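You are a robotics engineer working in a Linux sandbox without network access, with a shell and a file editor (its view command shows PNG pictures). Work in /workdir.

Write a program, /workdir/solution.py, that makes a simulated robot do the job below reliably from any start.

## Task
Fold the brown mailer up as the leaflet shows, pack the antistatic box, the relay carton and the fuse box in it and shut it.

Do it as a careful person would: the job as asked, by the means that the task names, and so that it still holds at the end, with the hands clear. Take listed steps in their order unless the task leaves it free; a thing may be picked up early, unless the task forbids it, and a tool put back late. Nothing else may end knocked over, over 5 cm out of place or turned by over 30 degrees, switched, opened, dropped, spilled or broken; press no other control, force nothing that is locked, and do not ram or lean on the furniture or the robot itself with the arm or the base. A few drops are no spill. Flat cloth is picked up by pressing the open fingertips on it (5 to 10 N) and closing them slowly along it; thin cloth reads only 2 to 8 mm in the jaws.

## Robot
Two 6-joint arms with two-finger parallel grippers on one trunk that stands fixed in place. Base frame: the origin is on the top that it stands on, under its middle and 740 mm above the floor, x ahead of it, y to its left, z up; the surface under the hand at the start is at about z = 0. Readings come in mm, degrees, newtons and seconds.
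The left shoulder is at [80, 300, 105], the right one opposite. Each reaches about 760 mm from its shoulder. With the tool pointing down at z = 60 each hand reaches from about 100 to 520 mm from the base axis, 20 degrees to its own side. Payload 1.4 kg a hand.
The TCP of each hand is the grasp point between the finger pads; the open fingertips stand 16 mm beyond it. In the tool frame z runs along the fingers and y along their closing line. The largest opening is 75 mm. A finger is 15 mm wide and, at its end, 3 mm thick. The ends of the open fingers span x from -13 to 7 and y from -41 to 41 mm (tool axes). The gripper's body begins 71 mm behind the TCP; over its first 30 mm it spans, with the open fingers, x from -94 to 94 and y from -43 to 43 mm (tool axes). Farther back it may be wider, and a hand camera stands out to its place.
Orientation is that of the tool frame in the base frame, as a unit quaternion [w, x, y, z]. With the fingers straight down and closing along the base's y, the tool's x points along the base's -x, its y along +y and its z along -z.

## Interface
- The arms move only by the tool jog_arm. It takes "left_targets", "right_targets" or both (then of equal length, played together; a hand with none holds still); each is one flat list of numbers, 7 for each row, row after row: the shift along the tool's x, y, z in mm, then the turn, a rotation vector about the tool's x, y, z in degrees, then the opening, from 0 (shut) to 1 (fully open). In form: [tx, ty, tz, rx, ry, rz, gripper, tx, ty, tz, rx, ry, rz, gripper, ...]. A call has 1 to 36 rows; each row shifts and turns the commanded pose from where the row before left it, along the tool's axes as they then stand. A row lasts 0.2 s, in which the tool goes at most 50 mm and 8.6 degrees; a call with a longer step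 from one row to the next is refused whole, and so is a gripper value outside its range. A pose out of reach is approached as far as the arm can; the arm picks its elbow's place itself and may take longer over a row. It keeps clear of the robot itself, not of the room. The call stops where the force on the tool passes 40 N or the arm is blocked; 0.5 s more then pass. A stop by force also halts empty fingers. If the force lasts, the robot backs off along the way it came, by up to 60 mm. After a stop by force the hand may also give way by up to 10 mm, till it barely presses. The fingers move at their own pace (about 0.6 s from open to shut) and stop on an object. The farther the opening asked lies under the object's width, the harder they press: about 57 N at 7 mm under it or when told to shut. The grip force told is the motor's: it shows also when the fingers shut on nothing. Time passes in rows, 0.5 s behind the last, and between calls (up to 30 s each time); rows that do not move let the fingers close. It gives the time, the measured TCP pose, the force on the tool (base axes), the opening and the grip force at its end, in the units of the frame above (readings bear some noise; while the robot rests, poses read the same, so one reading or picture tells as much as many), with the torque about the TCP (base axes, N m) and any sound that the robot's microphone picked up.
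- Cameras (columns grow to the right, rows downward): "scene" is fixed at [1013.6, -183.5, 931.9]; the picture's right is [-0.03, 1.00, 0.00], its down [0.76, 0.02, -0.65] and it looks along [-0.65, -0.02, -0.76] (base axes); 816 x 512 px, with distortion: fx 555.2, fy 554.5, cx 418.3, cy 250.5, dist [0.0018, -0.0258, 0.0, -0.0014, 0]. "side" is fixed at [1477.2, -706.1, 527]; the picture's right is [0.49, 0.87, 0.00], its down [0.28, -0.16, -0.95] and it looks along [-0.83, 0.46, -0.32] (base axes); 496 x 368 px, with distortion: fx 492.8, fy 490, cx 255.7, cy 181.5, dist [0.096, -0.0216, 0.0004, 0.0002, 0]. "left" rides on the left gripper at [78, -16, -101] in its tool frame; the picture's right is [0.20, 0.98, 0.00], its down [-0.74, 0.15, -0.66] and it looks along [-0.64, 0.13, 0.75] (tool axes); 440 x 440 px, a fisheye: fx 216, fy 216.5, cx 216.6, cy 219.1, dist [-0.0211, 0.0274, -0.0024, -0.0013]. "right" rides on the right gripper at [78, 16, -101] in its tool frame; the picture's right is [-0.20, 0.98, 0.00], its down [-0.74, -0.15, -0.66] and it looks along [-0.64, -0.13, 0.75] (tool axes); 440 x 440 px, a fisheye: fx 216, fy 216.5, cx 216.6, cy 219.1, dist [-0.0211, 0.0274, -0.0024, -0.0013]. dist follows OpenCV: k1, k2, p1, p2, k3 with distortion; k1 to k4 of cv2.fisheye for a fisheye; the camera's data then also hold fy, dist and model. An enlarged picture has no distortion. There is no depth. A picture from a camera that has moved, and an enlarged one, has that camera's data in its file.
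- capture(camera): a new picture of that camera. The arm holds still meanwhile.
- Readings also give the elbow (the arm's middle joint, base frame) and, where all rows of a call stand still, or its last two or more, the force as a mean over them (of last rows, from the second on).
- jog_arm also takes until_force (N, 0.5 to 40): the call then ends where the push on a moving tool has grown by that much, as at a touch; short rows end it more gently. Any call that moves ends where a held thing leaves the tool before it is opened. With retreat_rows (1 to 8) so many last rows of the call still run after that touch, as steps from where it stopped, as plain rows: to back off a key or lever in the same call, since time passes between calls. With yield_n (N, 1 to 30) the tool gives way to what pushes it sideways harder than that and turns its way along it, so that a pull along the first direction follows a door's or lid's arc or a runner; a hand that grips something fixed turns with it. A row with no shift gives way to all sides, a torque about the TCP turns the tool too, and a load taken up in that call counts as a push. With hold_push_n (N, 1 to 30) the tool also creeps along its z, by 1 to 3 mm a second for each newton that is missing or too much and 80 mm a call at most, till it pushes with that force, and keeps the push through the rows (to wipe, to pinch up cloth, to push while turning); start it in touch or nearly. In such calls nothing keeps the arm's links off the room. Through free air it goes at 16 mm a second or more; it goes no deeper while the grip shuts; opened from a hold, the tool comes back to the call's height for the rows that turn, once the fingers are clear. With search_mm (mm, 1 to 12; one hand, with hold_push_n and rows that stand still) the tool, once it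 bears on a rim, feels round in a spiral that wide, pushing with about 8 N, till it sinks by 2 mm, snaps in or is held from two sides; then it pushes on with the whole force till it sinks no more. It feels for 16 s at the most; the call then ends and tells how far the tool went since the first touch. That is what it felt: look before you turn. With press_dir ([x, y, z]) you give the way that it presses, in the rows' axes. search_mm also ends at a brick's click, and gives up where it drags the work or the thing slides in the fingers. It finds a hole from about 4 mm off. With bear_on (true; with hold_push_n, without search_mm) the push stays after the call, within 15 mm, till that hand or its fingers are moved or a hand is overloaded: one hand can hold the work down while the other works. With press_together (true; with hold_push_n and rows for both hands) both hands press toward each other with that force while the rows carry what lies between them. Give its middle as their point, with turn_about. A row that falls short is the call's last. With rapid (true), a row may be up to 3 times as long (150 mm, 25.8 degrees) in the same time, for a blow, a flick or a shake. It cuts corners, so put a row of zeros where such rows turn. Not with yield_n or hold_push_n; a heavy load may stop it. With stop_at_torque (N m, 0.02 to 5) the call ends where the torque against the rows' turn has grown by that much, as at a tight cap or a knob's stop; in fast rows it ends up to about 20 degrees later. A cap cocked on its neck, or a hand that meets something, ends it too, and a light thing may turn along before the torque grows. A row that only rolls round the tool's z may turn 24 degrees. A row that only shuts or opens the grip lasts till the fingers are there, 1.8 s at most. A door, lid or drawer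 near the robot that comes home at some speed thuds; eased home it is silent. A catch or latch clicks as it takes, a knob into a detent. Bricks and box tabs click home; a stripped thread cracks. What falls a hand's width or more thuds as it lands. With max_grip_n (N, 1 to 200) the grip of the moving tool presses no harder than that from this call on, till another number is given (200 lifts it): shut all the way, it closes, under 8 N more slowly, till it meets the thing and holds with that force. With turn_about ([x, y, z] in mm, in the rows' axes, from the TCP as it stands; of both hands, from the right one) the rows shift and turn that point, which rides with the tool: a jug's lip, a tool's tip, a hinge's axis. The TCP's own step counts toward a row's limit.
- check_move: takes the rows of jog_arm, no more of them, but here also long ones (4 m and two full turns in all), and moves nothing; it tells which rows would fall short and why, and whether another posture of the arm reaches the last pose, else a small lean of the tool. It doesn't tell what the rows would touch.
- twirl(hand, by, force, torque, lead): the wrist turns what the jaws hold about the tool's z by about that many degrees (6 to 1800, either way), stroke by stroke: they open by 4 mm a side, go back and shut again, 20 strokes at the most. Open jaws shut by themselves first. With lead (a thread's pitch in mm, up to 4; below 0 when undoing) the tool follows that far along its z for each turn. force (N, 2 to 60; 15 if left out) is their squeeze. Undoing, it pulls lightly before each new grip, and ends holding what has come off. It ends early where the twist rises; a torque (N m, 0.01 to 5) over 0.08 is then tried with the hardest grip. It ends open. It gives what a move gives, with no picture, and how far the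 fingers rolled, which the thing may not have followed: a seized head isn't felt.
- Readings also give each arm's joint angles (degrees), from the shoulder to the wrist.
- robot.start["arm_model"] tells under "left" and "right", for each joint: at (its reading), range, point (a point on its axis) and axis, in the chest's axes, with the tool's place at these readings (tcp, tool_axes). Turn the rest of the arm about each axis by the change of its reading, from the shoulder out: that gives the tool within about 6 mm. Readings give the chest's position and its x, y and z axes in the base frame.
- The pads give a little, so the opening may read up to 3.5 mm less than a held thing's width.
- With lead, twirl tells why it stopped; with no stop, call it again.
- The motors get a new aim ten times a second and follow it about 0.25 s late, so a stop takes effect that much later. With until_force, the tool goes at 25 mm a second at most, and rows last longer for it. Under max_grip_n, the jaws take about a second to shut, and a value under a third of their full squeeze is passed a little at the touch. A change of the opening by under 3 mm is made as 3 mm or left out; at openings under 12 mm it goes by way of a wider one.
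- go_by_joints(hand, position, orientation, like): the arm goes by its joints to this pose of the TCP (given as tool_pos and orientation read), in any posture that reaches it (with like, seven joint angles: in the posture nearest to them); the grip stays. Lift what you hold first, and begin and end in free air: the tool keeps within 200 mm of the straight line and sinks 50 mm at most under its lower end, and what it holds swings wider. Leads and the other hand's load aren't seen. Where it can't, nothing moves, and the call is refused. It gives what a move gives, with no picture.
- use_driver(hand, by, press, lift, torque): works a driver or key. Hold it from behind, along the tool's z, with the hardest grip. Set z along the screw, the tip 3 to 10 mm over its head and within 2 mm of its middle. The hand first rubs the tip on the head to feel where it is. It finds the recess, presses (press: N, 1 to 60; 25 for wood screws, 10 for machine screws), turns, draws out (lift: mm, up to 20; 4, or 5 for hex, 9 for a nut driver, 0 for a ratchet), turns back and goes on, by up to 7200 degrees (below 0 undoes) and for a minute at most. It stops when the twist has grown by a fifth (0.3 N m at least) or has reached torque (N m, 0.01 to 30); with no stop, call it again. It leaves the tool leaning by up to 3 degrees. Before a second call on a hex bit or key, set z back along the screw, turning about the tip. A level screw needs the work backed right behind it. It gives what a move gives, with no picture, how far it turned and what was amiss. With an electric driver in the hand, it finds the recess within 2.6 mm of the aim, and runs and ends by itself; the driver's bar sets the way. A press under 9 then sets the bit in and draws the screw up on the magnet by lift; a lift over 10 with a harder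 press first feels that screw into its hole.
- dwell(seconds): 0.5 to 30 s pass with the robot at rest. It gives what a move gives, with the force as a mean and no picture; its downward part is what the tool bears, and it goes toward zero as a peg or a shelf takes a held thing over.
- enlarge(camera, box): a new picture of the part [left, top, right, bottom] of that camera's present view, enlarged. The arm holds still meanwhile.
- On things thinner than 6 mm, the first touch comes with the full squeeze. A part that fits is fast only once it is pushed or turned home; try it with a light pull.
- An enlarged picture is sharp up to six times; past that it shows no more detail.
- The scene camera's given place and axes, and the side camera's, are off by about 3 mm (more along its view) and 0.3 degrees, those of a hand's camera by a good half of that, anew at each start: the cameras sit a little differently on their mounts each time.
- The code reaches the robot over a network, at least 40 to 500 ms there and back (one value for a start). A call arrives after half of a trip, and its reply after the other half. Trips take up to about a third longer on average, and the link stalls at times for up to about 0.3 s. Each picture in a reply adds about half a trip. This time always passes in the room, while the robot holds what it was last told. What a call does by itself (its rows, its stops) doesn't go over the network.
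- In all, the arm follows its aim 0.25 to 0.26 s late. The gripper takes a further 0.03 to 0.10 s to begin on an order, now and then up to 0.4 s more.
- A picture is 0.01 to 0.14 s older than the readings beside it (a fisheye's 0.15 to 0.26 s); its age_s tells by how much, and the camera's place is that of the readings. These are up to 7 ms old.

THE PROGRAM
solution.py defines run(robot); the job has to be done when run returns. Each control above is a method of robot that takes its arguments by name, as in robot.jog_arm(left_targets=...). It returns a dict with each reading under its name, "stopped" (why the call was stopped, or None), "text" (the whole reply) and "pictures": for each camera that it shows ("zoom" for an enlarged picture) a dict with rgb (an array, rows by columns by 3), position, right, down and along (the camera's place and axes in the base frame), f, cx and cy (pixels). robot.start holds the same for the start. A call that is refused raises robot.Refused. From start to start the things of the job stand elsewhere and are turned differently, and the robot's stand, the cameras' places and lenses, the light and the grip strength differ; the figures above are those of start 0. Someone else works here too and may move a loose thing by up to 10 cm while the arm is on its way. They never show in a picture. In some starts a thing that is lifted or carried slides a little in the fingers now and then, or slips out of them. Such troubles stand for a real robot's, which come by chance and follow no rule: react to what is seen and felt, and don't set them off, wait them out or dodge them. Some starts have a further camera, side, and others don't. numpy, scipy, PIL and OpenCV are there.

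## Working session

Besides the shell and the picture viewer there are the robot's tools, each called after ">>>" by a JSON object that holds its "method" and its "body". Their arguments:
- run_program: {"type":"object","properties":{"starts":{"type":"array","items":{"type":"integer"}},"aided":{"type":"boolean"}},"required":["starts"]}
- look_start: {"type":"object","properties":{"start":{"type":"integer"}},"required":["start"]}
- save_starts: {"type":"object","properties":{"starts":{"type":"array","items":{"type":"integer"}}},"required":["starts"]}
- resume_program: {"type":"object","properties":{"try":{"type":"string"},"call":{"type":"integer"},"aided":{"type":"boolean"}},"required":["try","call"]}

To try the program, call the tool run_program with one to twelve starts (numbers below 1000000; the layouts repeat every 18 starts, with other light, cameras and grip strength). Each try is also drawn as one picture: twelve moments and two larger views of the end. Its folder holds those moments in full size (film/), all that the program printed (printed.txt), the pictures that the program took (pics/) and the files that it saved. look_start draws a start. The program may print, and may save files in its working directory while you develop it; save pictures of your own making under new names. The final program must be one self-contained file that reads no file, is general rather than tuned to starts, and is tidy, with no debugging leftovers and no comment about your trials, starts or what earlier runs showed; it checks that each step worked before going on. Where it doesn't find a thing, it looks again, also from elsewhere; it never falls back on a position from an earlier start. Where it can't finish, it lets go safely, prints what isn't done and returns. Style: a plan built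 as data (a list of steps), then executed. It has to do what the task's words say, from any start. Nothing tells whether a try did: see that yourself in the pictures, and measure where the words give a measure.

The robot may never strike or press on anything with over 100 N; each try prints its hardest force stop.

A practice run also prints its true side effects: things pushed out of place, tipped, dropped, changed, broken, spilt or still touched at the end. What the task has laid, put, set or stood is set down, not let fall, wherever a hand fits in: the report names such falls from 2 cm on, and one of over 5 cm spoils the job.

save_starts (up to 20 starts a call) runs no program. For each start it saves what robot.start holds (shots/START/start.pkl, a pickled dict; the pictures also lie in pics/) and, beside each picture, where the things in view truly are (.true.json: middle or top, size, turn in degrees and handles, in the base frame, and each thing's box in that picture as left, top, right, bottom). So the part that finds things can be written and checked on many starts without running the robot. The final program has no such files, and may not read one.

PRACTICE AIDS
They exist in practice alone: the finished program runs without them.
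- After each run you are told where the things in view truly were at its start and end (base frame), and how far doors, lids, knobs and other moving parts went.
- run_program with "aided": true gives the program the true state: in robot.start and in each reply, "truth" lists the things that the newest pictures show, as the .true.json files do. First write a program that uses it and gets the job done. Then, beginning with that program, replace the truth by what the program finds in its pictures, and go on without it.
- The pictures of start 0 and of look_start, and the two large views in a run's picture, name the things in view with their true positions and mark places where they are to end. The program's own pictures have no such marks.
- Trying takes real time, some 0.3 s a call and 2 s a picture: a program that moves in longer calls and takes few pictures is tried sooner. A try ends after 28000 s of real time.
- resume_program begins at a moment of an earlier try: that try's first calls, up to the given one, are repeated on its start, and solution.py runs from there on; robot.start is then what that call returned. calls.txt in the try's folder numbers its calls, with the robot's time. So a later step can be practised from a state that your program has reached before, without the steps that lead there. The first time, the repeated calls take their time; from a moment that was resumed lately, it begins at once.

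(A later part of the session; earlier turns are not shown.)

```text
truly, at the end (base frame, mm): brown mailer middle [351.0, -35.0, 2.0], turned 91.0 degrees; antistatic box middle [318.0, -44.0, 12.0], turned -88.0 degrees; fuse box middle [388.0, -74.0, 12.0], turned -92.0 degrees; brown mailer left wall top middle [353.0, -140.0, 69.0], turned to 93.5 degrees (shut 90.0, open 0.0); brown mailer right wall top middle [349.0, 70.0, 69.0], turned to 92.6 degrees (shut 90.0, open 0.0); brown mailer left outer wall middle [353.0, -144.0, 36.0], turned to 89.6 degrees (shut 90.0, open 0.0); brown mailer left front ear middle [390.0, -140.0, 35.0], turned to 89.6 degrees (shut 90.0, open 0.0); brown mailer right outer wall middle [349.0, 73.0, 36.0], turned to 89.6 degrees (shut 90.0, open 0.0); brown mailer left lid wing middle [353.0, -132.0, 42.0], turned to 91.5 degrees (shut 90.0, open 0.0); brown mailer left inner wall middle [353.0, -137.0, 36.0], turned to 85.9 degrees (shut 90.0, open 0.0); brown mailer right lid wing middle [349.0, 61.0, 42.0], turned to 92.5 degrees (shut 90.0, open 0.0); brown mailer right inner wall middle [349.0, 66.0, 36.0], turned to 86.8 degrees (shut 90.0, open 0.0); brown mailer lid middle [351.0, -35.0, 67.0], turned to 90.9 degrees (shut 90.0, open 0.0); brown mailer front wall middle [418.0, -34.0, 35.0], turned to 89.2 degrees (shut 90.0, open 0.0); brown mailer tuck flap middle [415.0, -34.0, 34.0], turned to 88.7 degrees (shut 90.0, open 0.0); brown mailer back wall middle [285.0, -37.0, 36.0], turned to 91.1 degrees (shut 90.0, open 0.0)
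truly, parts that move: brown mailer front wall turns from 90 (shut) to 0 (open) degrees: 0 at the start, 0 to 145.7 on the way, 89.2 at the end; brown mailer left lid wing turns from 90 (shut) to 0 (open) degrees: 0 at the start, -1 to 168.2 on the way, 91.5 at the end; brown mailer left front ear turns from 90 (shut) to 0 (open) degrees: -0 at the start, -25 to 151.5 on the way, 89.6 at the end; brown mailer left back ear turns from 90 (shut) to 0 (open) degrees: 0 at the start, -76.5 to 159 on the way, 89.6 at the end; brown mailer right front ear turns from 90 (shut) to 0 (open) degrees: -0 at the start, -25 to 163.5 on the way, 89.6 at the end; brown mailer left inner wall turns from 90 (shut) to 0 (open) degrees: 0 at the start, 0 to 112 on the way, 85.9 at the end; brown mailer left wall top turns from 90 (shut) to 0 (open) degrees: 0 at the start, -1.7 to 98.4 on the way, 93.5 at the end; brown mailer left outer wall turns from 90 (shut) to 0 (open) degrees: 0 at the start, -3 to 90.4 on the way, 89.6 at the end

start 99: the program ran to its end; ended at 1363 s after 695 calls; force stops 1, the hardest at 40 N; side effects: relay carton was let fall 2 cm into its place; picture: runs/073_start99/film.png
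truly, at the start (base frame, mm): brown mailer middle [282.0, 44.0, 2.0], turned 131.0 degrees; antistatic box middle [542.0, -207.0, 9.0], turned -95.0 degrees; brown mailer inside top [279.0, 42.0, 3.0], turned 131.0 degrees; relay carton middle [662.0, -416.0, 9.0], turned 52.0 degrees; fuse box middle [406.0, -393.0, 9.0], turned 75.0 degrees; brown mailer right front ear middle [269.0, 211.0, 2.0], turned to -0.0 degrees (shut 90.0, open 0.0); brown mailer left inner wall middle [424.0, -120.0, 2.0], turned to 0.0 degrees (shut 90.0, open 0.0); brown mailer front wall middle [358.0, 110.0, 2.0], turned to 0.0 degrees (shut 90.0, open 0.0); brown mailer left back ear middle [296.0, -123.0, 2.0], turned to 0.0 degrees (shut 90.0, open 0.0); brown mailer left wall top middle [400.0, -92.0, 2.0], turned to 0.0 degrees (shut 90.0, open 0.0); brown mailer left lid wing middle [211.0, -180.0, 2.0], turned to 0.0 degrees (shut 90.0, open 0.0); brown mailer left outer wall middle [376.0, -64.0, 2.0], turned to 0.0 degrees (shut 90.0, open 0.0); brown mailer right outer wall middle [189.0, 152.0, 2.0], turned to 0.0 degrees (shut 90.0, open 0.0); brown mailer right wall top middle [165.0, 180.0, 2.0], turned to 0.0 degrees (shut 90.0, open 0.0); brown mailer right inner wall middle [141.0, 208.0, 2.0], turned to 0.0 degrees (shut 90.0, open 0.0); brown mailer left front ear middle [446.0, 7.0, 2.0], turned to -0.0 degrees (shut 90.0, open 0.0)
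truly, at the end (base frame, mm): brown mailer middle [333.0, -47.0, 2.0], turned 96.0 degrees; antistatic box middle [300.0, -66.0, 12.0], turned -86.0 degrees; brown mailer inside top [329.0, -48.0, 3.0], turned 96.0 degrees; relay carton middle [360.0, -4.0, 12.0], turned 95.0 degrees; fuse box middle [363.0, -88.0, 12.0], turned -83.0 degrees; brown mailer right wall top middle [323.0, 58.0, 69.0], turned to 92.4 degrees (shut 90.0, open 0.0); brown mailer left wall top middle [344.0, -152.0, 69.0], turned to 94.2 degrees (shut 90.0, open 0.0); brown mailer right outer wall middle [322.0, 61.0, 36.0], turned to 89.6 degrees (shut 90.0, open 0.0); brown mailer right front ear middle [360.0, 61.0, 35.0], turned to 89.6 degrees (shut 90.0, open 0.0); brown mailer left outer wall middle [344.0, -155.0, 36.0], turned to 89.6 degrees (shut 90.0, open 0.0); brown mailer right lid wing middle [324.0, 49.0, 42.0], turned to 91.5 degrees (shut 90.0, open 0.0); brown mailer left front ear middle [381.0, -148.0, 35.0], turned to 89.6 degrees (shut 90.0, open 0.0); brown mailer right inner wall middle [323.0, 54.0, 36.0], turned to 87.0 degrees (shut 90.0, open 0.0); brown mailer left lid wing middle [343.0, -143.0, 42.0], turned to 92.4 degrees (shut 90.0, open 0.0); brown mailer left inner wall middle [344.0, -148.0, 36.0], turned to 85.2 degrees (shut 90.0, open 0.0); brown mailer right back ear middle [287.0, 54.0, 34.0], turned to 89.6 degrees (shut 90.0, open 0.0)
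truly, parts that move: brown mailer right front ear turns from 90 (shut) to 0 (open) degrees: -0 at the start, -27.6 to 164.6 on the way, 89.6 at the end; brown mailer left inner wall turns from 90 (shut) to 0 (open) degrees: 0 at the start, 0 to 112.3 on the way, 85.2 at the end; brown mailer front wall turns from 90 (shut) to 0 (open) degrees: 0 at the start, 0 to 146.6 on the way, 89.3 at the end; brown mailer left back ear turns from 90 (shut) to 0 (open) degrees: 0 at the start, -75.3 to 165.5 on the way, 89.6 at the end; brown mailer left wall top turns from 90 (shut) to 0 (open) degrees: 0 at the start, -1.1 to 98.3 on the way, 94.2 at the end; brown mailer left lid wing turns from 90 (shut) to 0 (open) degrees: 0 at the start, -0.1 to 168.7 on the way, 92.4 at the end; brown mailer left outer wall turns from 90 (shut) to 0 (open) degrees: 0 at the start, -4.2 to 90.4 on the way, 89.6 at the end; brown mailer right outer wall turns from 90 (shut) to 0 (open) degrees: 0 at the start, -0.3 to 90.9 on the way, 89.6 at the end

start 100: the program ran to its end; ended at 1214 s after 746 calls; force stops 0; side effects: relay carton was let fall 2 cm into its place; picture: runs/073_start100/film.png
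truly, at the start (base frame, mm): brown mailer middle [416.0, 293.0, 2.0], turned 112.0 degrees; antistatic box middle [242.0, -125.0, 9.0], turned -152.0 degrees; brown mailer inside top [412.0, 292.0, 3.0], turned 112.0 degrees; relay carton middle [389.0, -13.0, 9.0], turned 56.0 degrees; fuse box middle [422.0, -124.0, 9.0], turned -157.0 degrees; brown mailer back wall middle [323.0, 256.0, 2.0], turned to -0.0 degrees (shut 90.0, open 0.0); brown mailer front wall middle [509.0, 330.0, 2.0], turned to 0.0 degrees (shut 90.0, open 0.0); brown mailer right outer wall middle [364.0, 425.0, 2.0], turned to 0.0 degrees (shut 90.0, open 0.0); brown mailer right back ear middle [274.0, 382.0, 2.0], turned to 0.0 degrees (shut 90.0, open 0.0); brown mailer left outer wall middle [469.0, 161.0, 2.0], turned to 0.0 degrees (shut 90.0, open 0.0); brown mailer left back ear middle [374.0, 131.0, 2.0], turned to 0.0 degrees (shut 90.0, open 0.0); brown mailer right front ear middle [459.0, 455.0, 2.0], turned to -0.0 degrees (shut 90.0, open 0.0); brown mailer right wall top middle [350.0, 460.0, 2.0], turned to 0.0 degrees (shut 90.0, open 0.0); brown mailer lid middle [231.0, 220.0, 2.0], turned to -0.0 degrees (shut 90.0, open 0.0); brown mailer left front ear middle [558.0, 204.0, 2.0], turned to -0.0 degrees (shut 90.0, open 0.0); brown mailer left wall top middle [482.0, 126.0, 2.0], turned to 0.0 degrees (shut 90.0, open 0.0)
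truly, at the end (base frame, mm): brown mailer middle [343.0, 42.0, 2.0], turned 87.0 degrees; antistatic box middle [309.0, 30.0, 12.0], turned -96.0 degrees; relay carton middle [372.0, 84.0, 12.0], turned 87.0 degrees; fuse box middle [366.0, 1.0, 12.0], turned -90.0 degrees; brown mailer right wall top middle [349.0, 147.0, 69.0], turned to 93.8 degrees (shut 90.0, open 0.0); brown mailer left wall top middle [337.0, -63.0, 70.0], turned to 90.6 degrees (shut 90.0, open 0.0); brown mailer right outer wall middle [349.0, 150.0, 36.0], turned to 89.6 degrees (shut 90.0, open 0.0); brown mailer left outer wall middle [337.0, -67.0, 36.0], turned to 89.6 degrees (shut 90.0, open 0.0); brown mailer right lid wing middle [348.0, 138.0, 42.0], turned to 91.6 degrees (shut 90.0, open 0.0); brown mailer right inner wall middle [349.0, 143.0, 36.0], turned to 85.6 degrees (shut 90.0, open 0.0); brown mailer left front ear middle [374.0, -65.0, 35.0], turned to 89.6 degrees (shut 90.0, open 0.0); brown mailer left lid wing middle [338.0, -55.0, 42.0], turned to 90.9 degrees (shut 90.0, open 0.0); brown mailer left inner wall middle [337.0, -60.0, 36.0], turned to 88.8 degrees (shut 90.0, open 0.0); brown mailer lid middle [343.0, 42.0, 67.0], turned to 91.0 degrees (shut 90.0, open 0.0); brown mailer front wall middle [410.0, 38.0, 35.0], turned to 89.3 degrees (shut 90.0, open 0.0); brown mailer tuck flap middle [407.0, 38.0, 34.0], turned to 88.7 degrees (shut 90.0, open 0.0)
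truly, parts that move: brown mailer back wall turns from 90 (shut) to 0 (open) degrees: -0 at the start, -0.1 to 91.1 on the way, 91.1 at the end; brown mailer front wall turns from 90 (shut) to 0 (open) degrees: 0 at the start, 0 to 151.2 on the way, 89.3 at the end; brown mailer right outer wall turns from 90 (shut) to 0 (open) degrees: 0 at the start, -3.5 to 90.4 on the way, 89.6 at the end; brown mailer right back ear turns from 90 (shut) to 0 (open) degrees: 0 at the start, -74.4 to 169.2 on the way, 89.6 at the end; brown mailer left outer wall turns from 90 (shut) to 0 (open) degrees: 0 at the start, -0.1 to 90.4 on the way, 89.6 at the end; brown mailer left back ear turns from 90 (shut) to 0 (open) degrees: 0 at the start, -74.4 to 172 on the way, 89.6 at the end; brown mailer right front ear turns from 90 (shut) to 0 (open) degrees: -0 at the start, -42.9 to 151 on the way, 89.6 at the end; brown mailer right wall top turns from 90 (shut) to 0 (open) degrees: 0 at the start, -1.1 to 98.8 on the way, 93.8 at the end

start 101: the program ran to its end; ended at 1166 s after 676 calls; force stops 1, the hardest at 40 N; side effects: none; picture: runs/073_start101/film.png
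truly, at the start (base frame, mm): brown mailer middle [226.0, 36.0, 2.0], turned 128.0 degrees; antistatic box middle [261.0, -257.0, 9.0], turned -96.0 degrees; brown mailer inside top [223.0, 33.0, 3.0], turned 128.0 degrees; relay carton middle [509.0, -117.0, 9.0], turned -80.0 degrees; fuse box middle [600.0, -184.0, 9.0], turned -46.0 degrees; brown mailer left inner wall middle [360.0, -135.0, 2.0], turned to 0.0 degrees (shut 90.0, open 0.0); brown mailer right front ear middle [221.0, 203.0, 2.0], turned to -0.0 degrees (shut 90.0, open 0.0); brown mailer left wall top middle [337.0, -106.0, 2.0], turned to 0.0 degrees (shut 90.0, open 0.0); brown mailer front wall middle [305.0, 98.0, 2.0], turned to 0.0 degrees (shut 90.0, open 0.0); brown mailer left back ear middle [231.0, -132.0, 2.0], turned to 0.0 degrees (shut 90.0, open 0.0); brown mailer left outer wall middle [314.0, -76.0, 2.0], turned to 0.0 degrees (shut 90.0, open 0.0); brown mailer left lid wing middle [144.0, -184.0, 2.0], turned to 0.0 degrees (shut 90.0, open 0.0); brown mailer left front ear middle [388.0, -9.0, 2.0], turned to -0.0 degrees (shut 90.0, open 0.0); brown mailer right outer wall middle [139.0, 148.0, 2.0], turned to 0.0 degrees (shut 90.0, open 0.0); brown mailer right wall top middle [115.0, 178.0, 2.0], turned to 0.0 degrees (shut 90.0, open 0.0); brown mailer right inner wall middle [93.0, 207.0, 2.0], turned to 0.0 degrees (shut 90.0, open 0.0)
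truly, at the end (base frame, mm): brown mailer middle [358.0, -35.0, 2.0], turned 90.0 degrees; antistatic box middle [327.0, -65.0, 12.0], turned 88.0 degrees; brown mailer inside top [354.0, -35.0, 3.0], turned 90.0 degrees; relay carton middle [388.0, 4.0, 12.0], turned -90.0 degrees; fuse box middle [389.0, -81.0, 12.0], turned 91.0 degrees; brown mailer left wall top middle [359.0, -140.0, 69.0], turned to 93.6 degrees (shut 90.0, open 0.0); brown mailer right wall top middle [357.0, 71.0, 69.0], turned to 92.8 degrees (shut 90.0, open 0.0); brown mailer left outer wall middle [359.0, -143.0, 36.0], turned to 89.6 degrees (shut 90.0, open 0.0); brown mailer left front ear middle [396.0, -139.0, 35.0], turned to 89.6 degrees (shut 90.0, open 0.0); brown mailer right outer wall middle [357.0, 74.0, 36.0], turned to 89.6 degrees (shut 90.0, open 0.0); brown mailer right front ear middle [394.0, 71.0, 35.0], turned to 89.6 degrees (shut 90.0, open 0.0); brown mailer left lid wing middle [359.0, -131.0, 42.0], turned to 91.2 degrees (shut 90.0, open 0.0); brown mailer left inner wall middle [359.0, -136.0, 36.0], turned to 85.8 degrees (shut 90.0, open 0.0); brown mailer right lid wing middle [357.0, 62.0, 42.0], turned to 90.8 degrees (shut 90.0, open 0.0); brown mailer right inner wall middle [357.0, 67.0, 36.0], turned to 86.6 degrees (shut 90.0, open 0.0); brown mailer left back ear middle [323.0, -140.0, 34.0], turned to 89.6 degrees (shut 90.0, open 0.0)
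truly, parts that move: brown mailer left inner wall turns from 90 (shut) to 0 (open) degrees: 0 at the start, 0 to 111.2 on the way, 85.8 at the end; brown mailer right front ear turns from 90 (shut) to 0 (open) degrees: -0 at the start, -74.3 to 152.1 on the way, 89.6 at the end; brown mailer left wall top turns from 90 (shut) to 0 (open) degrees: 0 at the start, -1.4 to 98.3 on the way, 93.6 at the end; brown mailer front wall turns from 90 (shut) to 0 (open) degrees: 0 at the start, 0 to 160.2 on the way, 89.2 at the end; brown mailer left back ear turns from 90 (shut) to 0 (open) degrees: 0 at the start, -72.5 to 160.8 on the way, 89.6 at the end; brown mailer left outer wall turns from 90 (shut) to 0 (open) degrees: 0 at the start, -4 to 90.4 on the way, 89.6 at the end; brown mailer left lid wing turns from 90 (shut) to 0 (open) degrees: 0 at the start, -2.2 to 168.3 on the way, 91.2 at the end; brown mailer left front ear turns from 90 (shut) to 0 (open) degrees: -0 at the start, -74.3 to 151.1 on the way, 89.6 at the end

start 102: the program ran to its end; ended at 1243 s after 702 calls; force stops 0; side effects: none; picture: runs/073_start102/film.png
truly, at the start (base frame, mm): brown mailer middle [252.0, 260.0, 2.0], turned 111.0 degrees; antistatic box middle [365.0, -238.0, 9.0], turned 41.0 degrees; brown mailer inside top [249.0, 258.0, 3.0], turned 111.0 degrees; relay carton middle [203.0, -43.0, 9.0], turned -28.0 degrees; fuse box middle [346.0, -79.0, 9.0], turned 20.0 degrees; brown mailer front wall middle [346.0, 296.0, 2.0], turned to 0.0 degrees (shut 90.0, open 0.0); brown mailer left front ear middle [394.0, 170.0, 2.0], turned to -0.0 degrees (shut 90.0, open 0.0); brown mailer right front ear middle [296.0, 421.0, 2.0], turned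 to -0.0 degrees (shut 90.0, open 0.0); brown mailer left outer wall middle [304.0, 127.0, 2.0], turned to 0.0 degrees (shut 90.0, open 0.0); brown mailer right outer wall middle [201.0, 392.0, 2.0], turned to 0.0 degrees (shut 90.0, open 0.0); brown mailer left wall top middle [318.0, 92.0, 2.0], turned to 0.0 degrees (shut 90.0, open 0.0); brown mailer right wall top middle [187.0, 427.0, 2.0], turned to 0.0 degrees (shut 90.0, open 0.0); brown mailer left inner wall middle [331.0, 58.0, 2.0], turned to 0.0 degrees (shut 90.0, open 0.0); brown mailer back wall middle [159.0, 223.0, 2.0], turned to -0.0 degrees (shut 90.0, open 0.0); brown mailer left back ear middle [209.0, 98.0, 2.0], turned to 0.0 degrees (shut 90.0, open 0.0); brown mailer right inner wall middle [174.0, 462.0, 2.0], turned to 0.0 degrees (shut 90.0, open 0.0)
truly, at the end (base frame, mm): brown mailer middle [351.0, 38.0, 2.0], turned 92.0 degrees; antistatic box middle [317.0, 12.0, 12.0], turned 95.0 degrees; fuse box middle [380.0, -8.0, 12.0], turned 93.0 degrees; brown mailer left wall top middle [355.0, -67.0, 69.0], turned to 92.5 degrees (shut 90.0, open 0.0); brown mailer right wall top middle [347.0, 143.0, 69.0], turned to 93.7 degrees (shut 90.0, open 0.0); brown mailer left outer wall middle [355.0, -71.0, 36.0], turned to 89.6 degrees (shut 90.0, open 0.0); brown mailer left front ear middle [392.0, -66.0, 35.0], turned to 89.6 degrees (shut 90.0, open 0.0); brown mailer right outer wall middle [347.0, 146.0, 36.0], turned to 89.6 degrees (shut 90.0, open 0.0); brown mailer left lid wing middle [354.0, -58.0, 42.0], turned to 91.8 degrees (shut 90.0, open 0.0); brown mailer left inner wall middle [355.0, -63.0, 36.0], turned to 86.9 degrees (shut 90.0, open 0.0); brown mailer right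 lid wing middle [347.0, 134.0, 42.0], turned to 91.5 degrees (shut 90.0, open 0.0); brown mailer right inner wall middle [347.0, 139.0, 36.0], turned to 85.7 degrees (shut 90.0, open 0.0); brown mailer lid middle [350.0, 38.0, 67.0], turned to 91.0 degrees (shut 90.0, open 0.0); brown mailer front wall middle [418.0, 40.0, 35.0], turned to 89.3 degrees (shut 90.0, open 0.0); brown mailer tuck flap middle [415.0, 40.0, 34.0], turned to 88.7 degrees (shut 90.0, open 0.0); brown mailer back wall middle [285.0, 35.0, 36.0], turned to 91.1 degrees (shut 90.0, open 0.0)
truly, parts that move: brown mailer front wall turns from 90 (shut) to 0 (open) degrees: 0 at the start, 0 to 148.5 on the way, 89.3 at the end; brown mailer left front ear turns from 90 (shut) to 0 (open) degrees: -0 at the start, -33 to 158.9 on the way, 89.6 at the end; brown mailer right front ear turns from 90 (shut) to 0 (open) degrees: -0 at the start, -33 to 151.1 on the way, 89.6 at the end; brown mailer left outer wall turns from 90 (shut) to 0 (open) degrees: 0 at the start, -0.1 to 90.6 on the way, 89.6 at the end; brown mailer right outer wall turns from 90 (shut) to 0 (open) degrees: 0 at the start, -1 to 90.4 on the way, 89.6 at the end; brown mailer left wall top turns from 90 (shut) to 0 (open) degrees: 0 at the start, -1 to 99.5 on the way, 92.5 at the end; brown mailer right wall top turns from 90 (shut) to 0 (open) degrees: 0 at the start, -1.4 to 99.3 on the way, 93.7 at the end; brown mailer left inner wall turns from 90 (shut) to 0 (open) degrees: 0 at the start, -0.1 to 116.7 on the way, 86.9 at the end

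start 103: the program ran to its end; ended at 1065 s after 630 calls; force stops 1, the hardest at 40 N; side effects: none; picture: runs/073_start103/film.png
truly, at the start (base frame, mm): brown mailer middle [255.0, 81.0, 2.0], turned 139.0 degrees; antistatic box middle [314.0, -328.0, 9.0], turned -46.0 degrees; brown mailer inside top [253.0, 78.0, 3.0], turned 139.0 degrees; relay carton middle [568.0, -166.0, 9.0], turned -147.0 degrees; fuse box middle [408.0, -397.0, 9.0], turned -17.0 degrees; brown mailer front wall middle [321.0, 156.0, 2.0], turned to 0.0 degrees (shut 90.0, open 0.0); brown mailer right front ear middle [219.0, 244.0, 2.0], turned to 0.0 degrees (shut 90.0, open 0.0); brown mailer left front ear middle [422.0, 67.0, 2.0], turned to 0.0 degrees (shut 90.0, open 0.0); brown mailer left lid wing middle [216.0, -151.0, 2.0], turned to 0.0 degrees (shut 90.0, open 0.0); brown mailer left inner wall middle [418.0, -62.0, 2.0], turned to 0.0 degrees (shut 90.0, open 0.0); brown mailer left back ear middle [292.0, -83.0, 2.0], turned to 0.0 degrees (shut 90.0, open 0.0); brown mailer left wall top middle [391.0, -38.0, 2.0], turned to 0.0 degrees (shut 90.0, open 0.0); brown mailer right outer wall middle [148.0, 174.0, 2.0], turned to 0.0 degrees (shut 90.0, open 0.0); brown mailer left outer wall middle [363.0, -13.0, 2.0], turned to 0.0 degrees (shut 90.0, open 0.0); brown mailer right wall top middle [120.0, 199.0, 2.0], turned to 0.0 degrees (shut 90.0, open 0.0); brown mailer right inner wall middle [92.0, 223.0, 2.0], turned to 0.0 degrees (shut 90.0, open 0.0)
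truly, at the end (base frame, mm): brown mailer middle [349.0, -27.0, 2.0], turned 92.0 degrees; antistatic box middle [324.0, -43.0, 12.0], turned 88.0 degrees; fuse box middle [385.0, -64.0, 12.0], turned 91.0 degrees; brown mailer left wall top middle [354.0, -132.0, 69.0], turned to 93.3 degrees (shut 90.0, open 0.0); brown mailer right wall top middle [345.0, 79.0, 69.0], turned to 92.8 degrees (shut 90.0, open 0.0); brown mailer left outer wall middle [354.0, -135.0, 36.0], turned to 89.6 degrees (shut 90.0, open 0.0); brown mailer left front ear middle [391.0, -130.0, 35.0], turned to 89.6 degrees (shut 90.0, open 0.0); brown mailer left lid wing middle [353.0, -123.0, 42.0], turned to 91.9 degrees (shut 90.0, open 0.0); brown mailer right outer wall middle [345.0, 82.0, 36.0], turned to 89.6 degrees (shut 90.0, open 0.0); brown mailer left inner wall middle [354.0, -128.0, 36.0], turned to 86.1 degrees (shut 90.0, open 0.0); brown mailer right lid wing middle [345.0, 69.0, 42.0], turned to 92.9 degrees (shut 90.0, open 0.0); brown mailer right inner wall middle [345.0, 75.0, 36.0], turned to 86.6 degrees (shut 90.0, open 0.0); brown mailer lid middle [349.0, -27.0, 67.0], turned to 90.9 degrees (shut 90.0, open 0.0); brown mailer front wall middle [416.0, -24.0, 35.0], turned to 89.3 degrees (shut 90.0, open 0.0); brown mailer tuck flap middle [413.0, -24.0, 34.0], turned to 88.7 degrees (shut 90.0, open 0.0); brown mailer back wall middle [284.0, -29.0, 36.0], turned to 91.1 degrees (shut 90.0, open 0.0)
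truly, parts that move: brown mailer front wall turns from 90 (shut) to 0 (open) degrees: 0 at the start, 0 to 147.7 on the way, 89.3 at the end; brown mailer right front ear turns from 90 (shut) to 0 (open) degrees: 0 at the start, -29.7 to 162.3 on the way, 89.6 at the end; brown mailer left front ear turns from 90 (shut) to 0 (open) degrees: 0 at the start, -29.7 to 151.6 on the way, 89.6 at the end; brown mailer left lid wing turns from 90 (shut) to 0 (open) degrees: 0 at the start, -1.8 to 168.4 on the way, 91.9 at the end; brown mailer left inner wall turns from 90 (shut) to 0 (open) degrees: 0 at the start, 0 to 115.9 on the way, 86.1 at the end; brown mailer left back ear turns from 90 (shut) to 0 (open) degrees: 0 at the start, -75.5 to 163.4 on the way, 89.6 at the end; brown mailer left wall top turns from 90 (shut) to 0 (open) degrees: 0 at the start, -1.5 to 98.6 on the way, 93.3 at the end; brown mailer right outer wall turns from 90 (shut) to 0 (open) degrees: 0 at the start, -0.1 to 90.5 on the way, 89.6 at the end

start 104: the program ran to its end; ended at 1140 s after 683 calls; force stops 0; side effects: none; picture: runs/073_start104/film.png
truly, at the start (base frame, mm): brown mailer middle [244.0, 217.0, 2.0], turned 101.0 degrees; antistatic box middle [307.0, -188.0, 9.0], turned 122.0 degrees; brown mailer inside top [240.0, 216.0, 3.0], turned 101.0 degrees; relay carton middle [394.0, -3.0, 9.0], turned -66.0 degrees; fuse box middle [135.0, -90.0, 9.0], turned 77.0 degrees; brown mailer front wall middle [342.0, 236.0, 2.0], turned to 0.0 degrees (shut 90.0, open 0.0); brown mailer right front ear middle [316.0, 368.0, 2.0], turned to -0.0 degrees (shut 90.0, open 0.0); brown mailer right outer wall middle [217.0, 357.0, 2.0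], turned to 0.0 degrees (shut 90.0, open 0.0); brown mailer left front ear middle [366.0, 103.0, 2.0], turned to -0.0 degrees (shut 90.0, open 0.0); brown mailer right wall top middle [210.0, 394.0, 2.0], turned to 0.0 degrees (shut 90.0, open 0.0); brown mailer right inner wall middle [203.0, 430.0, 2.0], turned to 0.0 degrees (shut 90.0, open 0.0); brown mailer left outer wall middle [270.0, 77.0, 2.0], turned to 0.0 degrees (shut 90.0, open 0.0); brown mailer back wall middle [145.0, 198.0, 2.0], turned to -0.0 degrees (shut 90.0, open 0.0); brown mailer right back ear middle [121.0, 331.0, 2.0], turned to 0.0 degrees (shut 90.0, open 0.0); brown mailer left wall top middle [277.0, 40.0, 2.0], turned to 0.0 degrees (shut 90.0, open 0.0); brown mailer left inner wall middle [284.0, 4.0, 2.0], turned to 0.0 degrees (shut 90.0, open 0.0)
truly, at the end (base frame, mm): brown mailer middle [354.0, 36.0, 2.0], turned 89.0 degrees; fuse box middle [379.0, -7.0, 12.0], turned 89.0 degrees; brown mailer left wall top middle [351.0, -69.0, 69.0], turned to 92.7 degrees (shut 90.0, open 0.0); brown mailer right wall top middle [356.0, 141.0, 69.0], turned to 93.4 degrees (shut 90.0, open 0.0); brown mailer left outer wall middle [351.0, -73.0, 36.0], turned to 89.6 degrees (shut 90.0, open 0.0); brown mailer right outer wall middle [356.0, 144.0, 36.0], turned to 89.6 degrees (shut 90.0, open 0.0); brown mailer left lid wing middle [351.0, -60.0, 42.0], turned to 91.3 degrees (shut 90.0, open 0.0); brown mailer right front ear middle [393.0, 140.0, 35.0], turned to 89.6 degrees (shut 90.0, open 0.0); brown mailer left inner wall middle [351.0, -65.0, 36.0], turned to 86.7 degrees (shut 90.0, open 0.0); brown mailer right lid wing middle [356.0, 132.0, 42.0], turned to 91.6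 degrees (shut 90.0, open 0.0); brown mailer right inner wall middle [356.0, 137.0, 36.0], turned to 86.0 degrees (shut 90.0, open 0.0); brown mailer lid middle [353.0, 36.0, 67.0], turned to 90.9 degrees (shut 90.0, open 0.0); brown mailer front wall middle [421.0, 34.0, 35.0], turned to 89.2 degrees (shut 90.0, open 0.0); brown mailer tuck flap middle [418.0, 34.0, 34.0], turned to 88.7 degrees (shut 90.0, open 0.0); brown mailer back wall middle [288.0, 38.0, 36.0], turned to 91.1 degrees (shut 90.0, open 0.0)
truly, parts that move: brown mailer front wall turns from 90 (shut) to 0 (open) degrees: 0 at the start, 0 to 159.1 on the way, 89.2 at the end; brown mailer right front ear turns from 90 (shut) to 0 (open) degrees: -0 at the start, -70.6 to 151.3 on the way, 89.6 at the end; brown mailer right outer wall turns from 90 (shut) to 0 (open) degrees: 0 at the start, -4.3 to 90.4 on the way, 89.6 at the end; brown mailer left front ear turns from 90 (shut) to 0 (open) degrees: -0 at the start, -70.6 to 156.4 on the way, 89.6 at the end; brown mailer right wall top turns from 90 (shut) to 0 (open) degrees: 0 at the start, -1 to 99.4 on the way, 93.4 at the end; brown mailer right inner wall turns from 90 (shut) to 0 (open) degrees: 0 at the start, 0 to 115 on the way, 86 at the end; brown mailer left outer wall turns from 90 (shut) to 0 (open) degrees: 0 at the start, -0.1 to 90.6 on the way, 89.6 at the end; brown mailer back wall turns from 90 (shut) to 0 (open) degrees: -0 at the start, -0.1 to 91.1 on the way, 91.1 at the end
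```

```bash
cd /workdir && cat runs/073_start94/out.txt | cut -c1-220; cat runs/073_start94/printed.txt | tail
```

```text
 calib 11 sightings le ri sc le ri sc le ri sc sc si  rms 0.4 L [ 0.7 -0.1  0.1 -1.   2.3 -0.1] R [ 0.   0.3  0.  -1.4  0.8  0.4] M-true (-3.6,-3.3,-0.5)
  spot antis left 14 575,-264,9,94,0 (2.9,0.8,-0.5)
  spot relay left 14 347,-322,9,53,0 (2.4,-1.1,2.0)
  spot fuse  False False
  spot fuse  False False
  spot fuse  False False
  spot fuse  False False
  spot fuse  False False
  spot fuse  False False
survey: the fuse box is nowhere to be seen
 calib 22 sightings le ri sc le ri sc le ri sc sc si le ri sc le ri sc le ri sc sc si  rms 0.38 L [ 0.8 -0.2  0.2 -1.1  2.3 -0.1] R [ 0.1  0.2  0.1 -1.4  0.8  0.5] M-true (-3.3,-3.3,-0.5)
  spot antis left 14 575,-264,9,94,0 (3.1,1.1,-1.1)
  spot relay left 14 347,-322,9,53,0 (2.6,-1.2,2.0)
  spot fuse  False False
  spot fuse  False False
  spot fuse  False False
  spot fuse  False False
  spot fuse  False False
  spot fuse  False False
survey: the fuse box is nowhere to be seen
 calib 33 sightings le ri sc le ri sc le ri sc sc si le ri sc le ri sc le ri sc sc si le ri sc le ri sc le ri sc sc si  rms 0.35 L [ 0.9 -0.2  0.2 -1.1  2.3 -0. ] R [ 0.1  0.2  0.2 -1.4  0.7  0.5] M-true (-2.8,-3.2,-0.5)
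  spot antis left 14 575,-264,9,94,0 (3.1,1.1,-1.1)
  spot relay left 14 347,-322,9,53,0 (2.5,-0.9,2.1)
  spot fuse  False False
  spot fuse  False False
  spot fuse  False False
  spot fuse  False False
  spot fuse  False False
  spot fuse  False False
survey: the fuse box is nowhere to be seen
FAILED survey
```

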